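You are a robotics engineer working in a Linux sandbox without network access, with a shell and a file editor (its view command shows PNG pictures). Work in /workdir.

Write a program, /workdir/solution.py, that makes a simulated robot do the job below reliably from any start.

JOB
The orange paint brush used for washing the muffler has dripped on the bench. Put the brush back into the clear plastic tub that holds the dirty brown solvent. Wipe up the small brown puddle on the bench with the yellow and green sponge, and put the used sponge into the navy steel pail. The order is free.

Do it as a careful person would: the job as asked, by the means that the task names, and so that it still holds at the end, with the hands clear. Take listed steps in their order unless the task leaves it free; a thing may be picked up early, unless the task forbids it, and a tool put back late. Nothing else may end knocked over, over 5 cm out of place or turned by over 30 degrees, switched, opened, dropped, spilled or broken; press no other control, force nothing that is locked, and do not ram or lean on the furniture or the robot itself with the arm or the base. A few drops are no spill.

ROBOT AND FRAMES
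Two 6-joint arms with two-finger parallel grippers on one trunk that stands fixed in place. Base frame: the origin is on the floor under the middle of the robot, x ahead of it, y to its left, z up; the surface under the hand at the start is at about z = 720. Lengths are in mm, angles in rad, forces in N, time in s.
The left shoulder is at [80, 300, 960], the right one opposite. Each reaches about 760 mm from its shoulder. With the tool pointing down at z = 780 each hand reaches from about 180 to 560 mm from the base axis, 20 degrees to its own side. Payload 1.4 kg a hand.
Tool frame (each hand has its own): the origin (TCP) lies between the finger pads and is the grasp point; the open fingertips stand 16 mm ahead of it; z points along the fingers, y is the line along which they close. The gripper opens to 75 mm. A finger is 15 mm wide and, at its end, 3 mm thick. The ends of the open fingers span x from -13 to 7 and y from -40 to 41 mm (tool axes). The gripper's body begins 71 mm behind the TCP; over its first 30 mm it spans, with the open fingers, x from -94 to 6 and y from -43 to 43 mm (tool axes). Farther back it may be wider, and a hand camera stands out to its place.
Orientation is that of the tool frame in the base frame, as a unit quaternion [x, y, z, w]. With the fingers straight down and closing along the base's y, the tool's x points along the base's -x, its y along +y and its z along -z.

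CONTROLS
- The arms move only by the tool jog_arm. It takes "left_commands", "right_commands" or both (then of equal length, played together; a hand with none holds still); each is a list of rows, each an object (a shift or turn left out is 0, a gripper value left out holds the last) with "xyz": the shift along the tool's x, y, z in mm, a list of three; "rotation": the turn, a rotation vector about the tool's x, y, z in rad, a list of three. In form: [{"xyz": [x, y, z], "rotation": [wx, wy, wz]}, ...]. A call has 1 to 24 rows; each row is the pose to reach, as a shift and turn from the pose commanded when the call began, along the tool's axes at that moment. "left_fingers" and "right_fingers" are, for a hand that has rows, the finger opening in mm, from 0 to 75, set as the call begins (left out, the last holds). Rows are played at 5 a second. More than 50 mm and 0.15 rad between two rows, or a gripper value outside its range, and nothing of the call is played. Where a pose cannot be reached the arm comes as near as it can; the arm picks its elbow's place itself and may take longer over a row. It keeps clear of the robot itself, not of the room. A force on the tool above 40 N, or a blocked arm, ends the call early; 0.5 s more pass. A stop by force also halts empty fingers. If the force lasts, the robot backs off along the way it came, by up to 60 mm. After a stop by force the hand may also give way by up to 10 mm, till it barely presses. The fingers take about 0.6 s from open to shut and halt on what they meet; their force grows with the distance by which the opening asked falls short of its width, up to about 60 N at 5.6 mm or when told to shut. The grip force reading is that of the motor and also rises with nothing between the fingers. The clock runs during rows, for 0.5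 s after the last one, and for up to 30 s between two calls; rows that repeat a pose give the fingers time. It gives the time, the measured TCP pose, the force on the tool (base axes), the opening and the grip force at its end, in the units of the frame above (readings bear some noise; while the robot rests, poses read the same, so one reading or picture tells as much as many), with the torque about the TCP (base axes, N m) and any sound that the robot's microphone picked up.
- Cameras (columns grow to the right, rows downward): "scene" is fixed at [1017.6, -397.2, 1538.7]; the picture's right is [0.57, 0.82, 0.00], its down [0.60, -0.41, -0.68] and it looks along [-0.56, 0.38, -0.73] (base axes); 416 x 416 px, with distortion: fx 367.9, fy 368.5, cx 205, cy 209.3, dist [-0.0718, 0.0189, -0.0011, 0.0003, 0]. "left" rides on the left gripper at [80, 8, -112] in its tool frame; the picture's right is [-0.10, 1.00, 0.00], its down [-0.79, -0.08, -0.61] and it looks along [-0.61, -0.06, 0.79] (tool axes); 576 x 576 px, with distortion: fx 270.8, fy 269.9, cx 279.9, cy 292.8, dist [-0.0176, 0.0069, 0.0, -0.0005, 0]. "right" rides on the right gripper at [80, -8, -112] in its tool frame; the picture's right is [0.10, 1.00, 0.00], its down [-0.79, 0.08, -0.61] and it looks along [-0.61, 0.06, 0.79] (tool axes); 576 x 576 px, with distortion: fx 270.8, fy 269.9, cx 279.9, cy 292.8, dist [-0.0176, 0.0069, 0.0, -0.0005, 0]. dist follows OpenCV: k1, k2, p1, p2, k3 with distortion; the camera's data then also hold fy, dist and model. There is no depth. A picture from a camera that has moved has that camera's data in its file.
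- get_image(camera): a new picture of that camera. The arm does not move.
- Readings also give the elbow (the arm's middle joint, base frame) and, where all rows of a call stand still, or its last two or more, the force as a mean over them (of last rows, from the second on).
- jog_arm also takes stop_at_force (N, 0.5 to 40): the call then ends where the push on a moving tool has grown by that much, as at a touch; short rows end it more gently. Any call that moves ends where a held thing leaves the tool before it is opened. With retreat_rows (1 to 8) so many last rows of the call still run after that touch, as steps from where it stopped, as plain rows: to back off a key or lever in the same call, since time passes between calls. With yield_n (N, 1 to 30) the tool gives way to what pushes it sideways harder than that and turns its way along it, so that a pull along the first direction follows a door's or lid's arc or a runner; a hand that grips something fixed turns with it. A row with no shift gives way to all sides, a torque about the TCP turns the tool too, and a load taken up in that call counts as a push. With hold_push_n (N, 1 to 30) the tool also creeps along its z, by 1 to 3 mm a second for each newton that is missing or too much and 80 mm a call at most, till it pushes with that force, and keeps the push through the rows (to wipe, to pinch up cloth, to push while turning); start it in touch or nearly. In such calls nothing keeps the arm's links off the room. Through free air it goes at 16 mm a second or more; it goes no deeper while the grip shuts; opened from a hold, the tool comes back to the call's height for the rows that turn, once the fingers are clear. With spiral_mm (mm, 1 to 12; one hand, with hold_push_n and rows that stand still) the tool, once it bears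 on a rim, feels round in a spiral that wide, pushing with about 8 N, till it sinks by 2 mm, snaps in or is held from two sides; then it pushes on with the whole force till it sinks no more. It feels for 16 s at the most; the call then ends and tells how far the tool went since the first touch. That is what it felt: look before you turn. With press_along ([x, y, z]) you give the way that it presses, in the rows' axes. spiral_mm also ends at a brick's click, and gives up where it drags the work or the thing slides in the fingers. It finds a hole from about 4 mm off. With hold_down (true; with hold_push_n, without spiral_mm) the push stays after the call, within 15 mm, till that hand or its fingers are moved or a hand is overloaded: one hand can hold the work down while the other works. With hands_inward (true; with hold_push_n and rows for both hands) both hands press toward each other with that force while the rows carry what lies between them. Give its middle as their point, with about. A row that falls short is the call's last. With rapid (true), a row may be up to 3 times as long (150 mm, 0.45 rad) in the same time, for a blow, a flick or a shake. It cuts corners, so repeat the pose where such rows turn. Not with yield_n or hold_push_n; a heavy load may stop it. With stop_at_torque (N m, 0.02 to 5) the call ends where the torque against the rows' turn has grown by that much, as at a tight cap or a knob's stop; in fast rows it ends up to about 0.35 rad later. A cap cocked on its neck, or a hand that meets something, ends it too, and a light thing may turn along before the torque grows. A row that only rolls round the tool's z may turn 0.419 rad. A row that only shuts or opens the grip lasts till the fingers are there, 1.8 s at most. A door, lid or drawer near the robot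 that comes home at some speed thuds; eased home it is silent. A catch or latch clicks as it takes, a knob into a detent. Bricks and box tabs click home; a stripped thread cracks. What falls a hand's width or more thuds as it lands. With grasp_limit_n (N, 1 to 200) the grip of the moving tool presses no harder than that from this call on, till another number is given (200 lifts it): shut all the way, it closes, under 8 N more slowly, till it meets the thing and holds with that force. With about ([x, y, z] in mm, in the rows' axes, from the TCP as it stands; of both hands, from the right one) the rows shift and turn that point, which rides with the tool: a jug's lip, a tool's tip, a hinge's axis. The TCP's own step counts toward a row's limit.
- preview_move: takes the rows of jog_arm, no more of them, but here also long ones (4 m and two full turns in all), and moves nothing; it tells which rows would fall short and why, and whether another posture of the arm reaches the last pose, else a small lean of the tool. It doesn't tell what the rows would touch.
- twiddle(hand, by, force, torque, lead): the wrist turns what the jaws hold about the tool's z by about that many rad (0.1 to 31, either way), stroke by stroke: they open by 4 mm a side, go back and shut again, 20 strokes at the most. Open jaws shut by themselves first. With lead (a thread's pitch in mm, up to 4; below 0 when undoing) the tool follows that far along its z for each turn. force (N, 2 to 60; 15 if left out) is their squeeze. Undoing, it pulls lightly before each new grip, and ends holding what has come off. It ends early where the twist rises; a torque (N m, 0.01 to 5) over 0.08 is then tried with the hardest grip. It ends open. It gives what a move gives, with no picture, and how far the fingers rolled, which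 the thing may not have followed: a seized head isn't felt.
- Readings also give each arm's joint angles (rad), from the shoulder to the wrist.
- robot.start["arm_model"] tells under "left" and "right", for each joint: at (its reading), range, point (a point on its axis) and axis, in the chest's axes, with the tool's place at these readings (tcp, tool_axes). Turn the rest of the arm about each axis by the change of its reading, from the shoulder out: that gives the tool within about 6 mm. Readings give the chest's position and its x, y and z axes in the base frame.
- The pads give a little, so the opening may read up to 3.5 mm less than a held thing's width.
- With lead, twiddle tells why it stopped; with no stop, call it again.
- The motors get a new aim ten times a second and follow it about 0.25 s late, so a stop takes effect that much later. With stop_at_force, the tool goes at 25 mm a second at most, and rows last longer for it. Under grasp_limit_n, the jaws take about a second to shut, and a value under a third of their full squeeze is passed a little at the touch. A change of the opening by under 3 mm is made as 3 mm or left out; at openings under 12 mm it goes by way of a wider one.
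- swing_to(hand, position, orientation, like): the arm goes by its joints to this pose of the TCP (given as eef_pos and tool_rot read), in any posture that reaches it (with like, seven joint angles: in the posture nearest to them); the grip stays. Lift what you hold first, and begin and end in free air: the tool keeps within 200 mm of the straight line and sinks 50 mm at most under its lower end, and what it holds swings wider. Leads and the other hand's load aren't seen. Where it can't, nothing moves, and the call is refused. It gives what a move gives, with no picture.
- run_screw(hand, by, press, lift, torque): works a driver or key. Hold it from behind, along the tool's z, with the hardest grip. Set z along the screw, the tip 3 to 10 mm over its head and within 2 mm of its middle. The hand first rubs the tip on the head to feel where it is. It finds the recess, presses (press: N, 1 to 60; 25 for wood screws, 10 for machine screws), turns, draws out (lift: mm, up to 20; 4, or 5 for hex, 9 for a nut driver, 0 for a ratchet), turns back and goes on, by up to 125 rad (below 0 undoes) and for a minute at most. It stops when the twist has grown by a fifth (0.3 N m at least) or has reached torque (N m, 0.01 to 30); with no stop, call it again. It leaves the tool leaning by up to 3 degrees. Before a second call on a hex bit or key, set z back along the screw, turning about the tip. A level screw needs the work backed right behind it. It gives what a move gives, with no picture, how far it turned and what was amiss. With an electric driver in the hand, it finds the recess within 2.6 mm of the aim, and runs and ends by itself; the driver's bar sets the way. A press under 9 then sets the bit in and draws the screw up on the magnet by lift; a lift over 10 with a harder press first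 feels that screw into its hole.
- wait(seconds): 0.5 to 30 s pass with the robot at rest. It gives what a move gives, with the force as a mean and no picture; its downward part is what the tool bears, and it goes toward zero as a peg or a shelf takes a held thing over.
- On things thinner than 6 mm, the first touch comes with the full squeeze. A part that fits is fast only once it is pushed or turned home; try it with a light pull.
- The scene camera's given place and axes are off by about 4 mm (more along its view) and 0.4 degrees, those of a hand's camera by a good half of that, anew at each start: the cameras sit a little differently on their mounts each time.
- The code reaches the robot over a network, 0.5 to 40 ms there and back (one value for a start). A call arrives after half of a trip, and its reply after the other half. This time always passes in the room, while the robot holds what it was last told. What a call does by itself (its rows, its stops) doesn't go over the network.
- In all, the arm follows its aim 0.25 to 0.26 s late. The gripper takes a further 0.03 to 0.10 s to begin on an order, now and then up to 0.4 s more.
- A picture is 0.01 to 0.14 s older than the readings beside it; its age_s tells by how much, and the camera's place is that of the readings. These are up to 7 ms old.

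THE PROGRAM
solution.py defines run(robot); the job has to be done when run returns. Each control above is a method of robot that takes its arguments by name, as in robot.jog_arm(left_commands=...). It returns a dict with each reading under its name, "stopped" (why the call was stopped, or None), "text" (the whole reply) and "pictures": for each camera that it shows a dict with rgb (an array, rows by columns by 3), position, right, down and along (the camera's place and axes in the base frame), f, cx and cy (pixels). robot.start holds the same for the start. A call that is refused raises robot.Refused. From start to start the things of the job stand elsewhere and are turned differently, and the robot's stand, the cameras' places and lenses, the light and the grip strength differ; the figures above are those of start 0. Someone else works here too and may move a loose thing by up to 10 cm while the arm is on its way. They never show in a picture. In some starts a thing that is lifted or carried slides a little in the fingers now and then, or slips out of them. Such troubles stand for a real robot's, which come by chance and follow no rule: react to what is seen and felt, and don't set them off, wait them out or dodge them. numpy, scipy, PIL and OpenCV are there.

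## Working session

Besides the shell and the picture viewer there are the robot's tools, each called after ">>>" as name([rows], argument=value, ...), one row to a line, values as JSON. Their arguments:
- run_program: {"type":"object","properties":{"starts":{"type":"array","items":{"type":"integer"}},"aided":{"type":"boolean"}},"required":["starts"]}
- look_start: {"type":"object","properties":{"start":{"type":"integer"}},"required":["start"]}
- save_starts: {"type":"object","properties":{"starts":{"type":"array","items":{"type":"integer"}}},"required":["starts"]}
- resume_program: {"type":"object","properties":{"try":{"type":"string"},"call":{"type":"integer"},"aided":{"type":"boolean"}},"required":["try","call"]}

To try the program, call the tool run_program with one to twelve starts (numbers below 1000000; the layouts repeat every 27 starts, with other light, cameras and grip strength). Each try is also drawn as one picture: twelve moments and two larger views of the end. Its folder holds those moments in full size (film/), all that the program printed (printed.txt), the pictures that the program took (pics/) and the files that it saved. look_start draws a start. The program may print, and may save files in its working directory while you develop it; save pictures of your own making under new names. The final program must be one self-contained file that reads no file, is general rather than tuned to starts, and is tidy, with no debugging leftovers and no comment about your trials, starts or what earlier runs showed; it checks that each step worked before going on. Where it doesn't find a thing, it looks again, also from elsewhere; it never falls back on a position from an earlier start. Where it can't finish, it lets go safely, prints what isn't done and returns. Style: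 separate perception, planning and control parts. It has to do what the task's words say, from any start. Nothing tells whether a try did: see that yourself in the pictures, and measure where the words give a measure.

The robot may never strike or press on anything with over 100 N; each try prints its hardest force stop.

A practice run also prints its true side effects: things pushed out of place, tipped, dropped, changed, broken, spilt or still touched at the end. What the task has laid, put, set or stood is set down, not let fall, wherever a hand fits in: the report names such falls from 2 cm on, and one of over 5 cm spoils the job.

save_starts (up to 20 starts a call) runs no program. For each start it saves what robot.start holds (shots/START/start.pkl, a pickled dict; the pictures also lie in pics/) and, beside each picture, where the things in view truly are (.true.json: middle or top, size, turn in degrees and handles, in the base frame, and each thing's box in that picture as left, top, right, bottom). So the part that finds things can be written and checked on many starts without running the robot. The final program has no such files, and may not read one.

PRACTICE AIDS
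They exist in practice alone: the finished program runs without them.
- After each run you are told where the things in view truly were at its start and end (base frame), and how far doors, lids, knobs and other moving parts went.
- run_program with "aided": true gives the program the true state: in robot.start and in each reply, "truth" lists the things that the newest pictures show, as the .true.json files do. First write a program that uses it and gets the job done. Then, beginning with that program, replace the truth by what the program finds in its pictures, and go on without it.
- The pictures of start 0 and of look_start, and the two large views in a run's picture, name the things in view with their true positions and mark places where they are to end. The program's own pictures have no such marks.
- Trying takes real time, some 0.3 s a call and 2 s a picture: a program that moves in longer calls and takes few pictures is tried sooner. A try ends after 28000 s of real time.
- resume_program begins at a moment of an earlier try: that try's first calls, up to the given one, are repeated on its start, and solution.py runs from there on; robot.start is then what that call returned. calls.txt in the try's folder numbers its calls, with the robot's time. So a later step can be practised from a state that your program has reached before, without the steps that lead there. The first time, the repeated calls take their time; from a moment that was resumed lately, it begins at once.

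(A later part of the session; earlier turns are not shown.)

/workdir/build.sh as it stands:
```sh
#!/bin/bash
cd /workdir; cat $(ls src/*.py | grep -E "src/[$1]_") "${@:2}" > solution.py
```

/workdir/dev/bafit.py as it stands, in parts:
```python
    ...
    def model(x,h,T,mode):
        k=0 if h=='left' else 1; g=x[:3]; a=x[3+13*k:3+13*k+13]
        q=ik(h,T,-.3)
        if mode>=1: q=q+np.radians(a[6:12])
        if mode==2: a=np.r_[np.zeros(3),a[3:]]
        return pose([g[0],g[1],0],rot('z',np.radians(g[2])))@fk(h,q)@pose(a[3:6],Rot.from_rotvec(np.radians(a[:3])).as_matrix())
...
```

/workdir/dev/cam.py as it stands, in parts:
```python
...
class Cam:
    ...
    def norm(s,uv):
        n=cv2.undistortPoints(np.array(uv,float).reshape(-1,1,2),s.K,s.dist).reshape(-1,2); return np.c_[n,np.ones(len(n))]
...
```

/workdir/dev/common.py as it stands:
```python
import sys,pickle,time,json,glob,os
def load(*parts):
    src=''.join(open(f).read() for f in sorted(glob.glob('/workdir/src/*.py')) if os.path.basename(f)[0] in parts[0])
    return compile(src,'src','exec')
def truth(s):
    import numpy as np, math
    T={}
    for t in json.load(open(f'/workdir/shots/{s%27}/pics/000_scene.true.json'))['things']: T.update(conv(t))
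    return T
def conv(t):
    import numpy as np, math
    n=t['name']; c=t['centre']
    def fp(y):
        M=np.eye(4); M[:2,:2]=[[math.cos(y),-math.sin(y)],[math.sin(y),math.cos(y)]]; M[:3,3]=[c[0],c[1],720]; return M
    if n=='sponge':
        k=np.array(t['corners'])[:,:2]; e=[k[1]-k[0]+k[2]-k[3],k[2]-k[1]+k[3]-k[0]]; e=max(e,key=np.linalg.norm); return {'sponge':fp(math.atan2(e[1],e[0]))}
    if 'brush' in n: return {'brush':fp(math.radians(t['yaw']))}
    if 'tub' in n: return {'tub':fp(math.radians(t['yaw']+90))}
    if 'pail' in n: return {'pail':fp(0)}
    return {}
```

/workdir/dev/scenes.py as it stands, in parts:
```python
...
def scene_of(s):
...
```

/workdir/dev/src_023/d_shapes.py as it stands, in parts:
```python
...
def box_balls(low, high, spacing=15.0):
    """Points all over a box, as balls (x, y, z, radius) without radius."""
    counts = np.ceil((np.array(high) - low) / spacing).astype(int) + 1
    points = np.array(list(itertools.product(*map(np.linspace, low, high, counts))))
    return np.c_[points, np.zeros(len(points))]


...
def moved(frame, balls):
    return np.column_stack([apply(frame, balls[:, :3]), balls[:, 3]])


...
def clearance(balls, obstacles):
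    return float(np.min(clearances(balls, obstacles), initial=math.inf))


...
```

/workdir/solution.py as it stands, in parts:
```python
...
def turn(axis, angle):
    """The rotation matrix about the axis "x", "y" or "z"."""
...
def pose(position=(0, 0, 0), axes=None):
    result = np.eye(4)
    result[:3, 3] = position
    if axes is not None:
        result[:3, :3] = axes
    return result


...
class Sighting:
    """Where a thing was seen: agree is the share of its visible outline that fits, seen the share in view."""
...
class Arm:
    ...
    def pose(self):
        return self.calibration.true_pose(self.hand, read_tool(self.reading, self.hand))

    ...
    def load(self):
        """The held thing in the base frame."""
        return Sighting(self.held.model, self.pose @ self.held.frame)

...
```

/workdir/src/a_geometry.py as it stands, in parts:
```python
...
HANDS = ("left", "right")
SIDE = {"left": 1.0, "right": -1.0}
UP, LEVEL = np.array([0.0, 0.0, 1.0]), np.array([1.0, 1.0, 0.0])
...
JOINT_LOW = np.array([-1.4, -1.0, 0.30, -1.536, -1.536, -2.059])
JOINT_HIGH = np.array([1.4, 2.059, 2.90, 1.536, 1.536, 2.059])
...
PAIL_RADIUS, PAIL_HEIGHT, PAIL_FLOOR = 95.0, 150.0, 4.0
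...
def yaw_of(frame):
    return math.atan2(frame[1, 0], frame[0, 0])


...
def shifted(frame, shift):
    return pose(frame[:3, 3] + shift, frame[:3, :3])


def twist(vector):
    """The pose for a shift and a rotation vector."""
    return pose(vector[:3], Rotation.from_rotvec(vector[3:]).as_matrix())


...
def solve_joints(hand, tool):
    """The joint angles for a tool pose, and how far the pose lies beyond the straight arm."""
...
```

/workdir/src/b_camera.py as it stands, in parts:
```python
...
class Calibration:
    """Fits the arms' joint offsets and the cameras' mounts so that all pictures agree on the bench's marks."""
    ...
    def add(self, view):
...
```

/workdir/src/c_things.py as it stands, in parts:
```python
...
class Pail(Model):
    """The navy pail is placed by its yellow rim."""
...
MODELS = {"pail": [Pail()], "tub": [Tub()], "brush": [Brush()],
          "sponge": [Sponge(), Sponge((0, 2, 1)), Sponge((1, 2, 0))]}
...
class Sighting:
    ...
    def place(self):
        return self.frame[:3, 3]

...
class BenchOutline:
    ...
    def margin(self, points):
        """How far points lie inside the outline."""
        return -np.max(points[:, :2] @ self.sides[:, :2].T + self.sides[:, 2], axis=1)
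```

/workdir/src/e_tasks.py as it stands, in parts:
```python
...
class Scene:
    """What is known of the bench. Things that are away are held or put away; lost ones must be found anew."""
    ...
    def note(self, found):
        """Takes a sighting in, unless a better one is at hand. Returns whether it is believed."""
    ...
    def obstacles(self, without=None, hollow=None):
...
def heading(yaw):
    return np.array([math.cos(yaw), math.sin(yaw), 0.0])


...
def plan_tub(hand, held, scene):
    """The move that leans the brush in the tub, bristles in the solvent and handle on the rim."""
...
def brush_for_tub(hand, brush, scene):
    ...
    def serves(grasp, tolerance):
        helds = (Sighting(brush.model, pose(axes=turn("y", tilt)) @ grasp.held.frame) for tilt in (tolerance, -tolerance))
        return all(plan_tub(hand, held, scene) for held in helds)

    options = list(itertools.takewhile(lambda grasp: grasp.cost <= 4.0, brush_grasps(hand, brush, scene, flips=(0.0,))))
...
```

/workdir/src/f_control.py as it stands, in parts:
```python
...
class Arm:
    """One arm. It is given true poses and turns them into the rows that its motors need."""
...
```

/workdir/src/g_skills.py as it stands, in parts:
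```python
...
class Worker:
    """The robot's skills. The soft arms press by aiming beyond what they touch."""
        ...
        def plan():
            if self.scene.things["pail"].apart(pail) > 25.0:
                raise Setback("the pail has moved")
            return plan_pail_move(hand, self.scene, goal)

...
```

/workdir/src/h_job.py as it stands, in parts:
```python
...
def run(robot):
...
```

```bash
cd /workdir && python3 - <<'EOF'
p='src/e_tasks.py'; s=open(p).read()
s=s.replace('''        helds = (Sighting(brush.model, pose(axes=turn("y", tilt)) @ grasp.held.frame) for tilt in (tolerance, -tolerance))
        return all(plan_tub(hand, held, scene) for held in helds)
''','''        frames = (pose(axes=turn("y", tilt)) @ grasp.held.frame for tilt in (tolerance, -tolerance))
        return all(plan_tub(hand, Sighting(brush.model, frame), scene) for frame in frames)
''')
open(p,'w').write(s)
EOF
./build.sh a-h; python3 dev/unused.py solution.py; python3 - <<'EOF'
import glob,pickle,re,numpy as np
for d in sorted(glob.glob('/workdir/runs/0[12][0-9]_*/')):
    try: V=pickle.load(open(d+'views.pkl','rb')); L=open(d+'log.txt').read().split('\n')
    except Exception: continue
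    if not isinstance(V,list): continue
    touched={}; cur=''; ev=[]
    for l in L:
        if l.startswith('>> ') and l.split()[1] in('take','lay','drag_sponge','wipe','lean_brush','move_pail','lower_sponge','survey'): cur=' '.join(l.split()[1:-1])
        if 'lowered>follow' in l: ev.append(('touch',cur))
        m=re.match(r'\s+LOOK (\d+)',l)
        if m: ev.append(('look',int(m.group(1)),cur))
    last={}; t=set()
    for e in ev:
        if e[0]=='touch':
            t|={'take brush':{'brush'},'take sponge':{'sponge'},'drag_sponge':{'sponge'},'move_pail':{'pail'}}.get(e[1],set()); continue
        if e[1]+2>=len(V): break
        for n,x in V[e[1]+2].get('truth',{}).items():
            c=np.array(x['centre'][:2])
            if n in last and n not in t and np.linalg.norm(c-last[n][0])>15: print(d[14:],n,e[2],last[n][0],'->',c,c-last[n][0],'%.0f'%np.linalg.norm(c-last[n][0]),last[n][1],x.get('yaw'))
            last[n]=c,x.get('yaw')
EOF
```

```text
unused arg edged colours
unused arg support frame
long [] lines 2191
016_start0/ brush lean_brush [ 441. -147.] -> [ 459. -109.] [18. 38.] 42 -37.0 -40.0
016_start0/ brush lean_brush [ 459. -109.] -> [474. -49.] [15. 60.] 62 -40.0 -44.0
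016_start0/ brush lean_brush [474. -49.] -> [481.  10.] [ 7. 59.] 59 -44.0 -48.0
016_start0/ brush lean_brush [481.  10.] -> [398. 253.] [-83. 243.] 257 -48.0 -73.0
016_start0/ brush lean_brush [398. 253.] -> [414. 214.] [ 16. -39.] 42 -73.0 105.0
016_start0/ brush lean_brush [416. 212.] -> [437. 231.] [21. 19.] 28 105.0 -8.0
016_start0/ brush lean_brush [437. 231.] -> [413. 214.] [-24. -17.] 29 -8.0 105.0
016_start0/ brush lean_brush [413. 214.] -> [433. 233.] [20. 19.] 28 105.0 -8.0
016_start0/ brush lean_brush [433. 233.] -> [413. 216.] [-20. -17.] 26 -8.0 105.0
016_start0/ brush lean_brush [413. 216.] -> [433. 233.] [20. 17.] 26 105.0 -8.0
016_start0/ brush lean_brush [433. 233.] -> [414. 216.] [-19. -17.] 25 -8.0 105.0
016_start0/ sponge wipe [616. 164.] -> [576. 135.] [-40. -29.] 49 None None
016_start0/ sponge wipe [576. 135.] -> [524. 112.] [-52. -23.] 57 None None
016_start0/ sponge wipe [524. 112.] -> [438.  91.] [-86. -21.] 89 None None
016_start0/ sponge wipe [438.  91.] -> [446.  70.] [  8. -21.] 22 None None
016_start0/ sponge wipe [446.  70.] -> [451.  49.] [  5. -21.] 22 None None
016_start0/ sponge lay [451.  49.] -> [404.   2.] [-47. -47.] 66 None None
016_start0/ pail move_pail [ 696. -130.] -> [ 539. -171.] [-157.  -41.] 162 -110.0 -110.0
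016_start0/ sponge lower_sponge [401.  -8.] -> [427.  15.] [26. 23.] 35 None None
016_start0/ sponge lower_sponge [427.  15.] -> [455.  41.] [28. 26.] 38 None None
016_start0/ sponge lower_sponge [455.  41.] -> [476.  45.] [21.  4.] 21 None None
016_start0/ sponge lower_sponge [476.  45.] -> [ 511. -174.] [  35. -219.] 222 None None
020_start139/ brush take brush [ 463. -213.] -> [ 482. -301.] [ 19. -88.] 90 127.0 127.0
021_start144/ brush take brush [ 371. -296.] -> [ 387. -220.] [16. 76.] 78 116.0 116.0
021_start144/ brush take brush [ 387. -220.] -> [ 390. -204.] [ 3. 16.] 16 116.0 115.0
022_start153/ brush take brush [ 395. -214.] -> [ 344. -185.] [-51.  29.] 59 -47.0 -50.0
023_start159/ pail move_pail [ 649. -183.] -> [ 618. -101.] [-31.  82.] 88 153.0 155.0
023_start2001/ brush take brush [ 471. -221.] -> [ 541. -262.] [ 70. -41.] 81 -15.0 -14.0
023_start600005/ pail survey [ 534. -155.] -> [ 470. -215.] [-64. -60.] 88 -108.0 -108.0
025_start2701/ brush take brush [ 363. -188.] -> [ 414. -161.] [51. 27.] 58 158.0 154.0
025_start2704/ brush take brush [ 463. -213.] -> [ 444. -270.] [-19. -57.] 60 127.0 130.0
```

```bash
cd /workdir && cat > dev/fake.py <<'EOF'
# offline stand-in world for the job logic: python3 dev/fake.py FIRST LAST [-v]
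import sys,os; sys.path.insert(0,'/workdir/dev')
_a=sys.argv[:]; exec(open('/workdir/dev/scenes.py').read()); exec(load('fgh'))
VERB='-v' in _a
class W: pass
def log(*a):
    W.log.append(' '.join(map(str,a)))
    if VERB: print(*a,flush=True)
class Robot:
    class Refused(Exception): pass
    def __init__(s):
        s.start={}
        for h in HANDS: s.start.update({h+'_eef_pos':[397.4,300*SIDE[h],884.5],h+'_tool_rot':[0,1,0,0],h+'_width':75.})
def gap(n,frame):
    m=MODELS[n][0]; S=Scene(); S.things={k:t for k,t in W.things.items() if k!=n}
    if n=='pail': b=np.c_[Pail.RING*PAIL_RADIUS+UP*15,np.zeros(60)]
    else: b=box_balls(-m.size/2*(1,1,0),m.size/2*(1,1,0)+(0,0,1),15)
    b=moved(frame,b); return clearance(b,S.obstacles()[1:]),W.bench.margin(b).min(),np.min(np.linalg.norm(b[:,None,:2]-W.puddle0[::20],axis=2))
def disturb(n):
    t=W.things[n]
    for _ in range(200):
        f=shifted(t.frame,heading(W.rng.uniform(0,7))*W.rng.uniform(50,100))@pose(axes=turn('z',W.rng.normal(0,.05))); g=gap(n,f)
        if g[0]>15 and g[1]>5 and g[2]>10 and f[0,3]<max(t.place[0]+15,{'pail':780,'sponge':690,'tub':560,'brush':560}[n]):
            log('MOVED',n,t.place[:2],f[:2,3]); W.things[n]=Sighting(t.model,f); W.home[n]=f[:3,3]; return
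def play(A,poses,**o):
    for i,t in enumerate(poses):
        j,b=solve_joints(A.hand,t); W.spare=min(W.spare,-b)
        if b>0 or np.any(j<JOINT_LOW) or np.any(j>JOINT_HIGH):
            who=[f.name for f in traceback.extract_stack()[-6:-1]]; W.limits.add(who[-3]+'>'+who[-2]+' %.0f'%max(b,np.degrees(max((JOINT_LOW-j).max(),(j-JOINT_HIGH).max()))))
    A.command=poses[-1]; r=dict(A.reading); r[A.hand+'_eef_pos']=poses[-1][:3,3]; r[A.hand+'_tool_rot']=Rotation.from_matrix(poses[-1][:3,:3]).as_quat()
    w=o.get(A.hand+'_fingers')
    if w is not None:
        if w==0 and A.held is not None: w=A.width
        elif w==0:
            for n,x in (('sponge',35.),('brush',15.)):
                if n in W.things and np.linalg.norm(W.things[n].place-poses[-1][:3,3])<60: w=x
        r[A.hand+'_width']=w
    A.reading=r; W.calls+=1
import traceback
Arm.play=play
class FakeView:
    def __init__(s,c): s.camera=c; s.found={}
class FakeLookout:
    def __init__(s,scene,arms): s.scene,s.arms,s.views=scene,arms,[]
    def look(s,c):
        v=FakeView(c); W.pics+=1
        if W.pending and W.pending[0]==W.doing and W.rng.random()<.6: disturb(W.pending[0]); W.pending=None
        for n,t in W.things.items():
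            if n not in s.scene.away and t.on_bench:
                f=Sighting(t.model,t.frame@twist(np.r_[W.rng.normal(0,1,2),0,0,0,W.rng.normal(0,.01)]),error=2.)
                if s.scene.note(f): v.found[n]=f
        return v
    def sights(s,n,h): return n in s.look(h).found
    def drift(s,h): return np.r_[W.rng.normal(0,2.5,2),0]
    def review(s): pass
def winit(s,robot):
    s.calibration=Calibration({}); s.arms={h:Arm(robot,h,s.calibration) for h in HANDS}; s.scene=Scene(); s.lookout=FakeLookout(s.scene,s.arms); s.lookout.look('scene')
Worker.__init__=winit
BenchOutline_=BenchOutline
BenchOutline=lambda c:W.bench
find_puddle=lambda *a:W.puddle0
puddle_remains=lambda *a:W.puddle if len(W.puddle)>12 else W.puddle[:0]
find_anyhow=lambda n,v,st=():W.things.get(n)
sponge_in_pail=lambda v,p:W.binned
def wrapm(name,after=None):
    f=getattr(Worker,name)
    def g(s,*a):
        log('>>',name,*[x for x in a if isinstance(x,str)]); W.skill=name; W.count[name]=W.count.get(name,0)+1
        try: r=f(s,*a)
        except Setback as e: log('   Setback',e); W.sb.append(str(e)); raise
        if after: after(s,r,*a)
        return r
    setattr(Worker,name,g)
def after_take(s,arm,name,plan):
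    W.things.pop(name); f=arm.held.frame; lean=np.degrees(np.arcsin(f[2,0]))
    tilt=np.radians(W.rng.uniform(-1,5) if name=='brush' and lean>3 else W.rng.normal(0,1.5))
    arm.held=Sighting(arm.held.model,twist(np.r_[W.rng.normal(0,2.5),0,W.rng.normal(0,1.5),0,tilt,0])@f)
    log('   held',arm.hand,arm.held.frame[:3,3],'%.0f'%lean,'spare %.0f'%-solve_joints(arm.hand,arm.aim)[1])
def after_wipe(s,r,arm,plan): W.puddle=plan.left; log('   share %.2f'%plan.share,len(plan.left))
def after_lean(s,r,arm): W.things['brush']=s.scene.things['brush']
def after_lower(s,r,arm): W.binned=True
wrapm('take',after_take); wrapm('wipe',after_wipe); wrapm('lean_brush',after_lean); wrapm('lower_sponge',after_lower)
for n in ('lay','drag_sponge','move_pail'): wrapm(n)
_ci=Worker.close_in
def ci(s,name,plan):
    W.doing=name
    try:
        r=_ci(s,name,plan); log('   at',name,r[0].hand,s.scene.things[name].place[:2],'cost %.1f'%r[1].cost)
        if W.skill=='lower_sponge': W.fall=r[1].cost
        return r
    finally: W.doing=None
Worker.close_in=ci
_ex=Worker.expect
def ex(s,t):
    _ex(s,t); n=t.model.name; sd,sa={'lay':(3,.03),'drag_sponge':(8,.1),'move_pail':(6,.02)}.get(W.skill,(3,.03))
    for _ in range(30):
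        f=s.scene.things[n].frame@twist(np.r_[W.rng.normal(0,sd,2),0,0,0,W.rng.normal(0,sa)])
        if gap(n,f)[0]>0: break
    W.things[n]=Sighting(t.model,f); log('   now',n,f[:2,3],'%.0f'%np.degrees(yaw_of(f)))
Worker.expect=ex
_print=print
for seed in range(int(_a[1]),int(_a[2])+1):
    S=scene_of(108+seed%27); W.rng=np.random.default_rng(seed); W.log=[]; W.bench=S.bench; W.puddle=W.puddle0=S.puddle
    off=np.r_[W.rng.normal(0,5,2),0]; W.puddle=W.puddle0=S.puddle+off[:2]
    W.things={n:Sighting(t.model,shifted(t.frame,off)) for n,t in S.things.items()}; W.home={'pail':W.things['pail'].place}
    W.calls=W.pics=0; W.binned=False; W.doing=W.skill=None; W.count={}; W.sb=[]; W.spare=99; W.limits=set(); W.fall=-1
    kind=[None,'sponge','tub','pail','brush'][seed//27%5]; W.pending=kind and [kind]; t0=time.time(); out=[]
    print=lambda *a,**k:(out.append(a[0]) if a and str(a[0]).startswith('Not done') else _print(*a,**k))
    try: run(Robot())
    except Exception: out.append('CRASH '+traceback.format_exc()[-400:])
    print=_print
    mv=[l for l in W.log if l.startswith('MOVED')]
    print(seed,'L%d'%(seed%27),'FAIL' if out else 'ok',' '.join('%s%d'%(k[:4],v) for k,v in W.count.items()),'fall %.0f'%W.fall,'pail off %.0f'%np.linalg.norm(W.things['pail'].place-W.home['pail']),'%.0fs'%(time.time()-t0),*mv,sorted(set(W.sb)) or '',W.limits or '',*out,flush=True)
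EOF
grep -n "def load" -A6 dev/common.py; OMP_NUM_THREADS=1 timeout 500 python3 dev/fake.py 4 4 -v
```

```text
2:def load(*parts):
3-    src=''.join(open(f).read() for f in sorted(glob.glob('/workdir/src/*.py')) if os.path.basename(f)[0] in parts[0])
4-    return compile(src,'src','exec')
5-def truth(s):
6-    import numpy as np, math
7-    T={}
8-    for t in json.load(open(f'/workdir/shots/{s%27}/pics/000_scene.true.json'))['things']: T.update(conv(t))Traceback (most recent call last):
  File "/workdir/dev/fake.py", line 103, in <module>
    S=scene_of(108+seed%27); W.rng=np.random.default_rng(seed); W.log=[]; W.bench=S.bench; W.puddle=W.puddle0=S.puddle
  File "<string>", line 14, in scene_of
TypeError: function.__new__(X): X is not a type object (function)
```

```bash
cd /workdir && python3 - <<'EOF'
p='dev/fake.py'; s=open(p).read()
s=s.replace('''BenchOutline_=BenchOutline
BenchOutline=lambda c:W.bench
''','''BenchOutline.__init__=lambda s,c:setattr(s,'sides',W.bench.sides)
''')
open(p,'w').write(s)
EOF
OMP_NUM_THREADS=1 timeout 500 python3 dev/fake.py 4 4 -v
```

```text
>> take brush
   at brush right [ 467. -201.] cost 0.0
   held right [-17.   0.  10.] 0 spare 124
>> lay
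   now brush [462. -62.] -77
>> take brush
   at brush left [465. -59.] cost 1.5
   held left [-25.   0.  14.] 15 spare 23
>> lean_brush
   at tub left [508. 190.] cost 0.0
>> drag_sponge
   at sponge left [686.  69.] cost 0.0
   now sponge [578.  79.] 121
>> take sponge
   at sponge left [576.  80.] cost 2.5
   held left [-6.  0. 12.] -25 spare 29
>> wipe
   share 1.00 0
>> lay
   now sponge [444.  -1.] 119
>> move_pail
   at pail right [ 786. -145.] cost 0.0
   now pail [ 539. -189.] 1
>> take sponge
   at sponge right [445.   0.] cost 0.0
   held right [-23.   0.  14.] -0 spare 45
>> lower_sponge
   at pail right [ 543. -193.] cost 8.2
>> move_pail
   at pail right [ 540. -193.] cost 0.0
   now pail [ 791. -151.] 1
4 L4 ok take4 lay2 lean1 drag1 wipe1 move2 lowe1 fall 8 pail off 8 15s  
```

```bash
cd /workdir && mkdir -p fk && (OMP_NUM_THREADS=1 python3 dev/fake.py 0 134 > fk/a.txt 2>&1 & OMP_NUM_THREADS=1 python3 dev/fake.py 135 269 > fk/b.txt 2>&1; wait); cat fk/a.txt fk/b.txt | grep -c ok
```

```text
Still running in the background as job /tmp/bash_jobs.1000/43ed4d5a097d (pid 3660).
```

```bash
cd /workdir && cat fk/a.txt fk/b.txt | wc -l; cat fk/a.txt fk/b.txt | grep -E "FAIL|\['|\{" | cut -c1-330; cat fk/a.txt fk/b.txt | awk '{for(i=1;i<=NF;i++) if($i ~ /^take/ && substr($i,5)>5 || $i ~ /^drag/ && substr($i,5)>1|| $i=="fall" && $(i+1)>18) {print; break}}' | cut -c1-200
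```

```text
187
27 L0 ok take4 lean1 drag1 wipe1 lay1 move2 lowe1 fall 7 pail off 7 7s MOVED sponge [618. 166.] [687. 221.] ['there is no way to work on the sponge'] 
33 L6 ok take5 lay2 lean1 drag1 wipe1 move2 lowe1 fall 5 pail off 9 18s MOVED sponge [609. 154.] [673. 172.] ['there is no way to work on the sponge'] 
35 L8 ok take5 lay2 lean1 drag1 wipe1 move2 lowe1 fall 6 pail off 5 15s MOVED sponge [584.  63.] [644.  27.] ['there is no way to work on the sponge'] 
42 L15 ok take5 lay2 lean1 drag1 wipe1 move2 lowe1 fall 8 pail off 17 20s MOVED sponge [624. 128.] [679. 150.] ['there is no way to work on the sponge'] 
64 L10 FAIL take28 lay1 lean1 drag5 move2 fall -1 pail off 12 301s MOVED tub [487. 197.] [548. 194.] ['there is no way to work on the sponge']  Not done: the puddle is not wiped up (there is no way to work on the sponge). Not done: the sponge is not in the pail (there is no way to work on the sponge).
81 L0 ok take3 lean1 wipe1 lay1 move3 lowe1 fall 4 pail off 10 2s MOVED pail [ 694. -126.] [ 736. -168.] ['the pail has moved'] 
82 L1 ok take4 lay2 lean1 wipe1 move2 lowe1 fall 8 pail off 26 3s MOVED pail [ 526. -177.] [ 584. -133.]  {'g>lower_sponge 3', 'lower_sponge>follow 3'}
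83 L2 ok take4 lay2 lean1 wipe1 move3 lowe1 fall 6 pail off 5 3s MOVED pail [ 627. -193.] [ 601. -140.] ['the pail has moved'] 
84 L3 ok take4 lay2 lean1 wipe1 move3 lowe1 fall 3 pail off 12 3s MOVED pail [ 740. -100.] [677. -85.] ['the pail has moved'] 
85 L4 ok take4 lay2 lean1 drag2 wipe1 move3 lowe1 fall 7 pail off 2 89s MOVED pail [ 795. -151.] [ 705. -119.] ['the pail has moved'] 
86 L5 ok take4 lay2 lean1 wipe1 move3 lowe1 fall 8 pail off 9 3s MOVED pail [ 644. -196.] [ 588. -150.] ['the pail has moved'] 
87 L6 ok take4 lay2 lean1 wipe1 move3 lowe1 fall 5 pail off 7 4s MOVED pail [ 687. -107.] [ 688. -187.] ['the pail has moved'] 
88 L7 ok take3 lean1 wipe1 lay1 move3 lowe1 fall 6 pail off 5 2s MOVED pail [ 628. -194.] [ 657. -148.] ['the pail has moved'] 
89 L8 ok take4 lay2 lean1 wipe1 move2 lowe2 fall 11 pail off 41 4s MOVED pail [ 548. -194.] [ 602. -217.] ['the pail has moved'] 
90 L9 ok take4 lay2 lean1 wipe1 move2 lowe2 fall 8 pail off 140 4s MOVED pail [ 547. -213.] [ 462. -252.] ['the pail has moved'] 
91 L10 ok take4 lay2 lean1 drag1 wipe1 move3 lowe1 fall 3 pail off 11 29s MOVED pail [ 742. -131.] [ 693. -158.] ['the pail has moved'] 
92 L11 ok take4 lay2 lean1 wipe1 lowe2 fall 7 pail off 0 4s MOVED pail [ 514. -161.] [ 564. -135.] ['the pail has moved'] 
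93 L12 ok take3 lean1 wipe1 lay1 move3 lowe1 fall 6 pail off 7 2s MOVED pail [697. -87.] [626. -62.] ['the pail has moved'] 
94 L13 ok take4 lay2 lean1 wipe1 move3 lowe1 fall 5 pail off 10 4s MOVED pail [ 665. -199.] [ 665. -103.] ['the pail has moved'] 
95 L14 ok take4 lay2 lean1 drag1 wipe1 move2 lowe2 fall 8 pail off 72 5s MOVED pail [ 535. -157.] [ 588. -147.] ['the pail has moved'] 
97 L16 ok take3 lean1 wipe1 lay1 lowe2 fall 10 pail off 0 2s MOVED pail [ 548. -172.] [ 594. -202.] ['the pail has moved'] 
98 L17 ok take4 lay2 lean1 wipe1 move3 lowe1 fall 6 pail off 6 4s MOVED pail [ 695. -119.] [ 633. -165.] ['the pail has moved'] 
99 L18 ok take3 lean1 wipe1 lay1 move3 lowe1 fall 7 pail off 11 3s MOVED pail [ 674. -155.] [ 576. -169.] ['the pail has moved'] 
100 L19 FAIL take3 lean1 wipe1 lay1 move17 lowe1 fall 6 pail off 0 3s MOVED pail [ 539. -209.] [ 461. -224.] ['there is no way to work on the pail']  Not done: the pail is not back in its place (there is no way to work on the pail).
101 L20 ok take4 lay2 lean1 wipe1 move3 lowe1 fall 8 pail off 6 3s MOVED pail [ 677. -245.] [ 594. -205.] ['the pail has moved'] 
102 L21 ok take4 lay2 lean1 drag1 wipe1 move3 lowe1 fall 5 pail off 12 10s MOVED pail [ 716. -194.] [ 698. -143.] ['the pail has moved'] 
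103 L22 ok take3 lean1 wipe2 lay1 move3 lowe1 fall 9 pail off 14 7s MOVED pail [ 683. -147.] [ 628. -121.] ['the pail has moved'] 
105 L24 ok take3 lean1 wipe1 lay1 move3 lowe1 fall 7 pail off 142 3s MOVED pail [ 528. -211.] [ 535. -265.] ['the pail has moved'] 
106 L25 ok take3 lean1 wipe1 lay1 move3 lowe1 fall 6 pail off 9 2s MOVED pail [ 633. -108.] [ 665. -183.] ['the pail has moved'] 
107 L26 ok take4 lay2 lean1 wipe1 move3 lowe1 fall 5 pail off 12 3s MOVED pail [ 704. -130.] [642. -68.] ['the pail has moved'] 
166 L4 FAIL take32 lay1 lean1 drag1 move2 fall -1 pail off 2 681s MOVED sponge [684.  75.] [683. 139.] ['there is no way to work on the sponge']  Not done: the puddle is not wiped up (there is no way to work on the sponge). Not done: the sponge is not in the pail (there is no way to work on the sponge).
191 L2 ok take6 lay4 lean2 drag1 wipe1 move2 lowe1 fall 7 pail off 1 16s MOVED tub [534. 258.] [556. 175.] ['there is no way to work on the tub'] 
64 L10 FAIL take28 lay1 lean1 drag5 move2 fall -1 pail off 12 301s MOVED tub [487. 197.] [548. 194.] ['there is no way to work on the sponge']  Not done: the puddle is not wiped up (there is no way to
85 L4 ok take4 lay2 lean1 drag2 wipe1 move3 lowe1 fall 7 pail off 2 89s MOVED pail [ 795. -151.] [ 705. -119.] ['the pail has moved'] 
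158 L23 ok take4 lay2 lean1 drag2 wipe1 move2 lowe1 fall 9 pail off 16 58s  
191 L2 ok take6 lay4 lean2 drag1 wipe1 move2 lowe1 fall 7 pail off 1 16s MOVED tub [534. 258.] [556. 175.] ['there is no way to work on the tub'] 
```

```bash
cd /workdir; cat /tmp/bash_jobs.1000/43ed4d5a097d/rc 2>/dev/null; wc -l fk/a.txt fk/b.txt; grep -h FAIL fk/a.txt fk/b.txt | cut -c1-400; wc -l src/*.py; nproc
```

```text
  130 fk/a.txt
   64 fk/b.txt
  194 total
64 L10 FAIL take28 lay1 lean1 drag5 move2 fall -1 pail off 12 301s MOVED tub [487. 197.] [548. 194.] ['there is no way to work on the sponge']  Not done: the puddle is not wiped up (there is no way to work on the sponge). Not done: the sponge is not in the pail (there is no way to work on the sponge).
100 L19 FAIL take3 lean1 wipe1 lay1 move17 lowe1 fall 6 pail off 0 3s MOVED pail [ 539. -209.] [ 461. -224.] ['there is no way to work on the pail']  Not done: the pail is not back in its place (there is no way to work on the pail).
166 L4 FAIL take32 lay1 lean1 drag1 move2 fall -1 pail off 2 681s MOVED sponge [684.  75.] [683. 139.] ['there is no way to work on the sponge']  Not done: the puddle is not wiped up (there is no way to work on the sponge). Not done: the sponge is not in the pail (there is no way to work on the sponge).
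   168 src/a_geometry.py
   248 src/b_camera.py
   425 src/c_things.py
   203 src/d_shapes.py
   468 src/e_tasks.py
   220 src/f_control.py
   250 src/g_skills.py
   209 src/h_job.py
  2191 total
2
```

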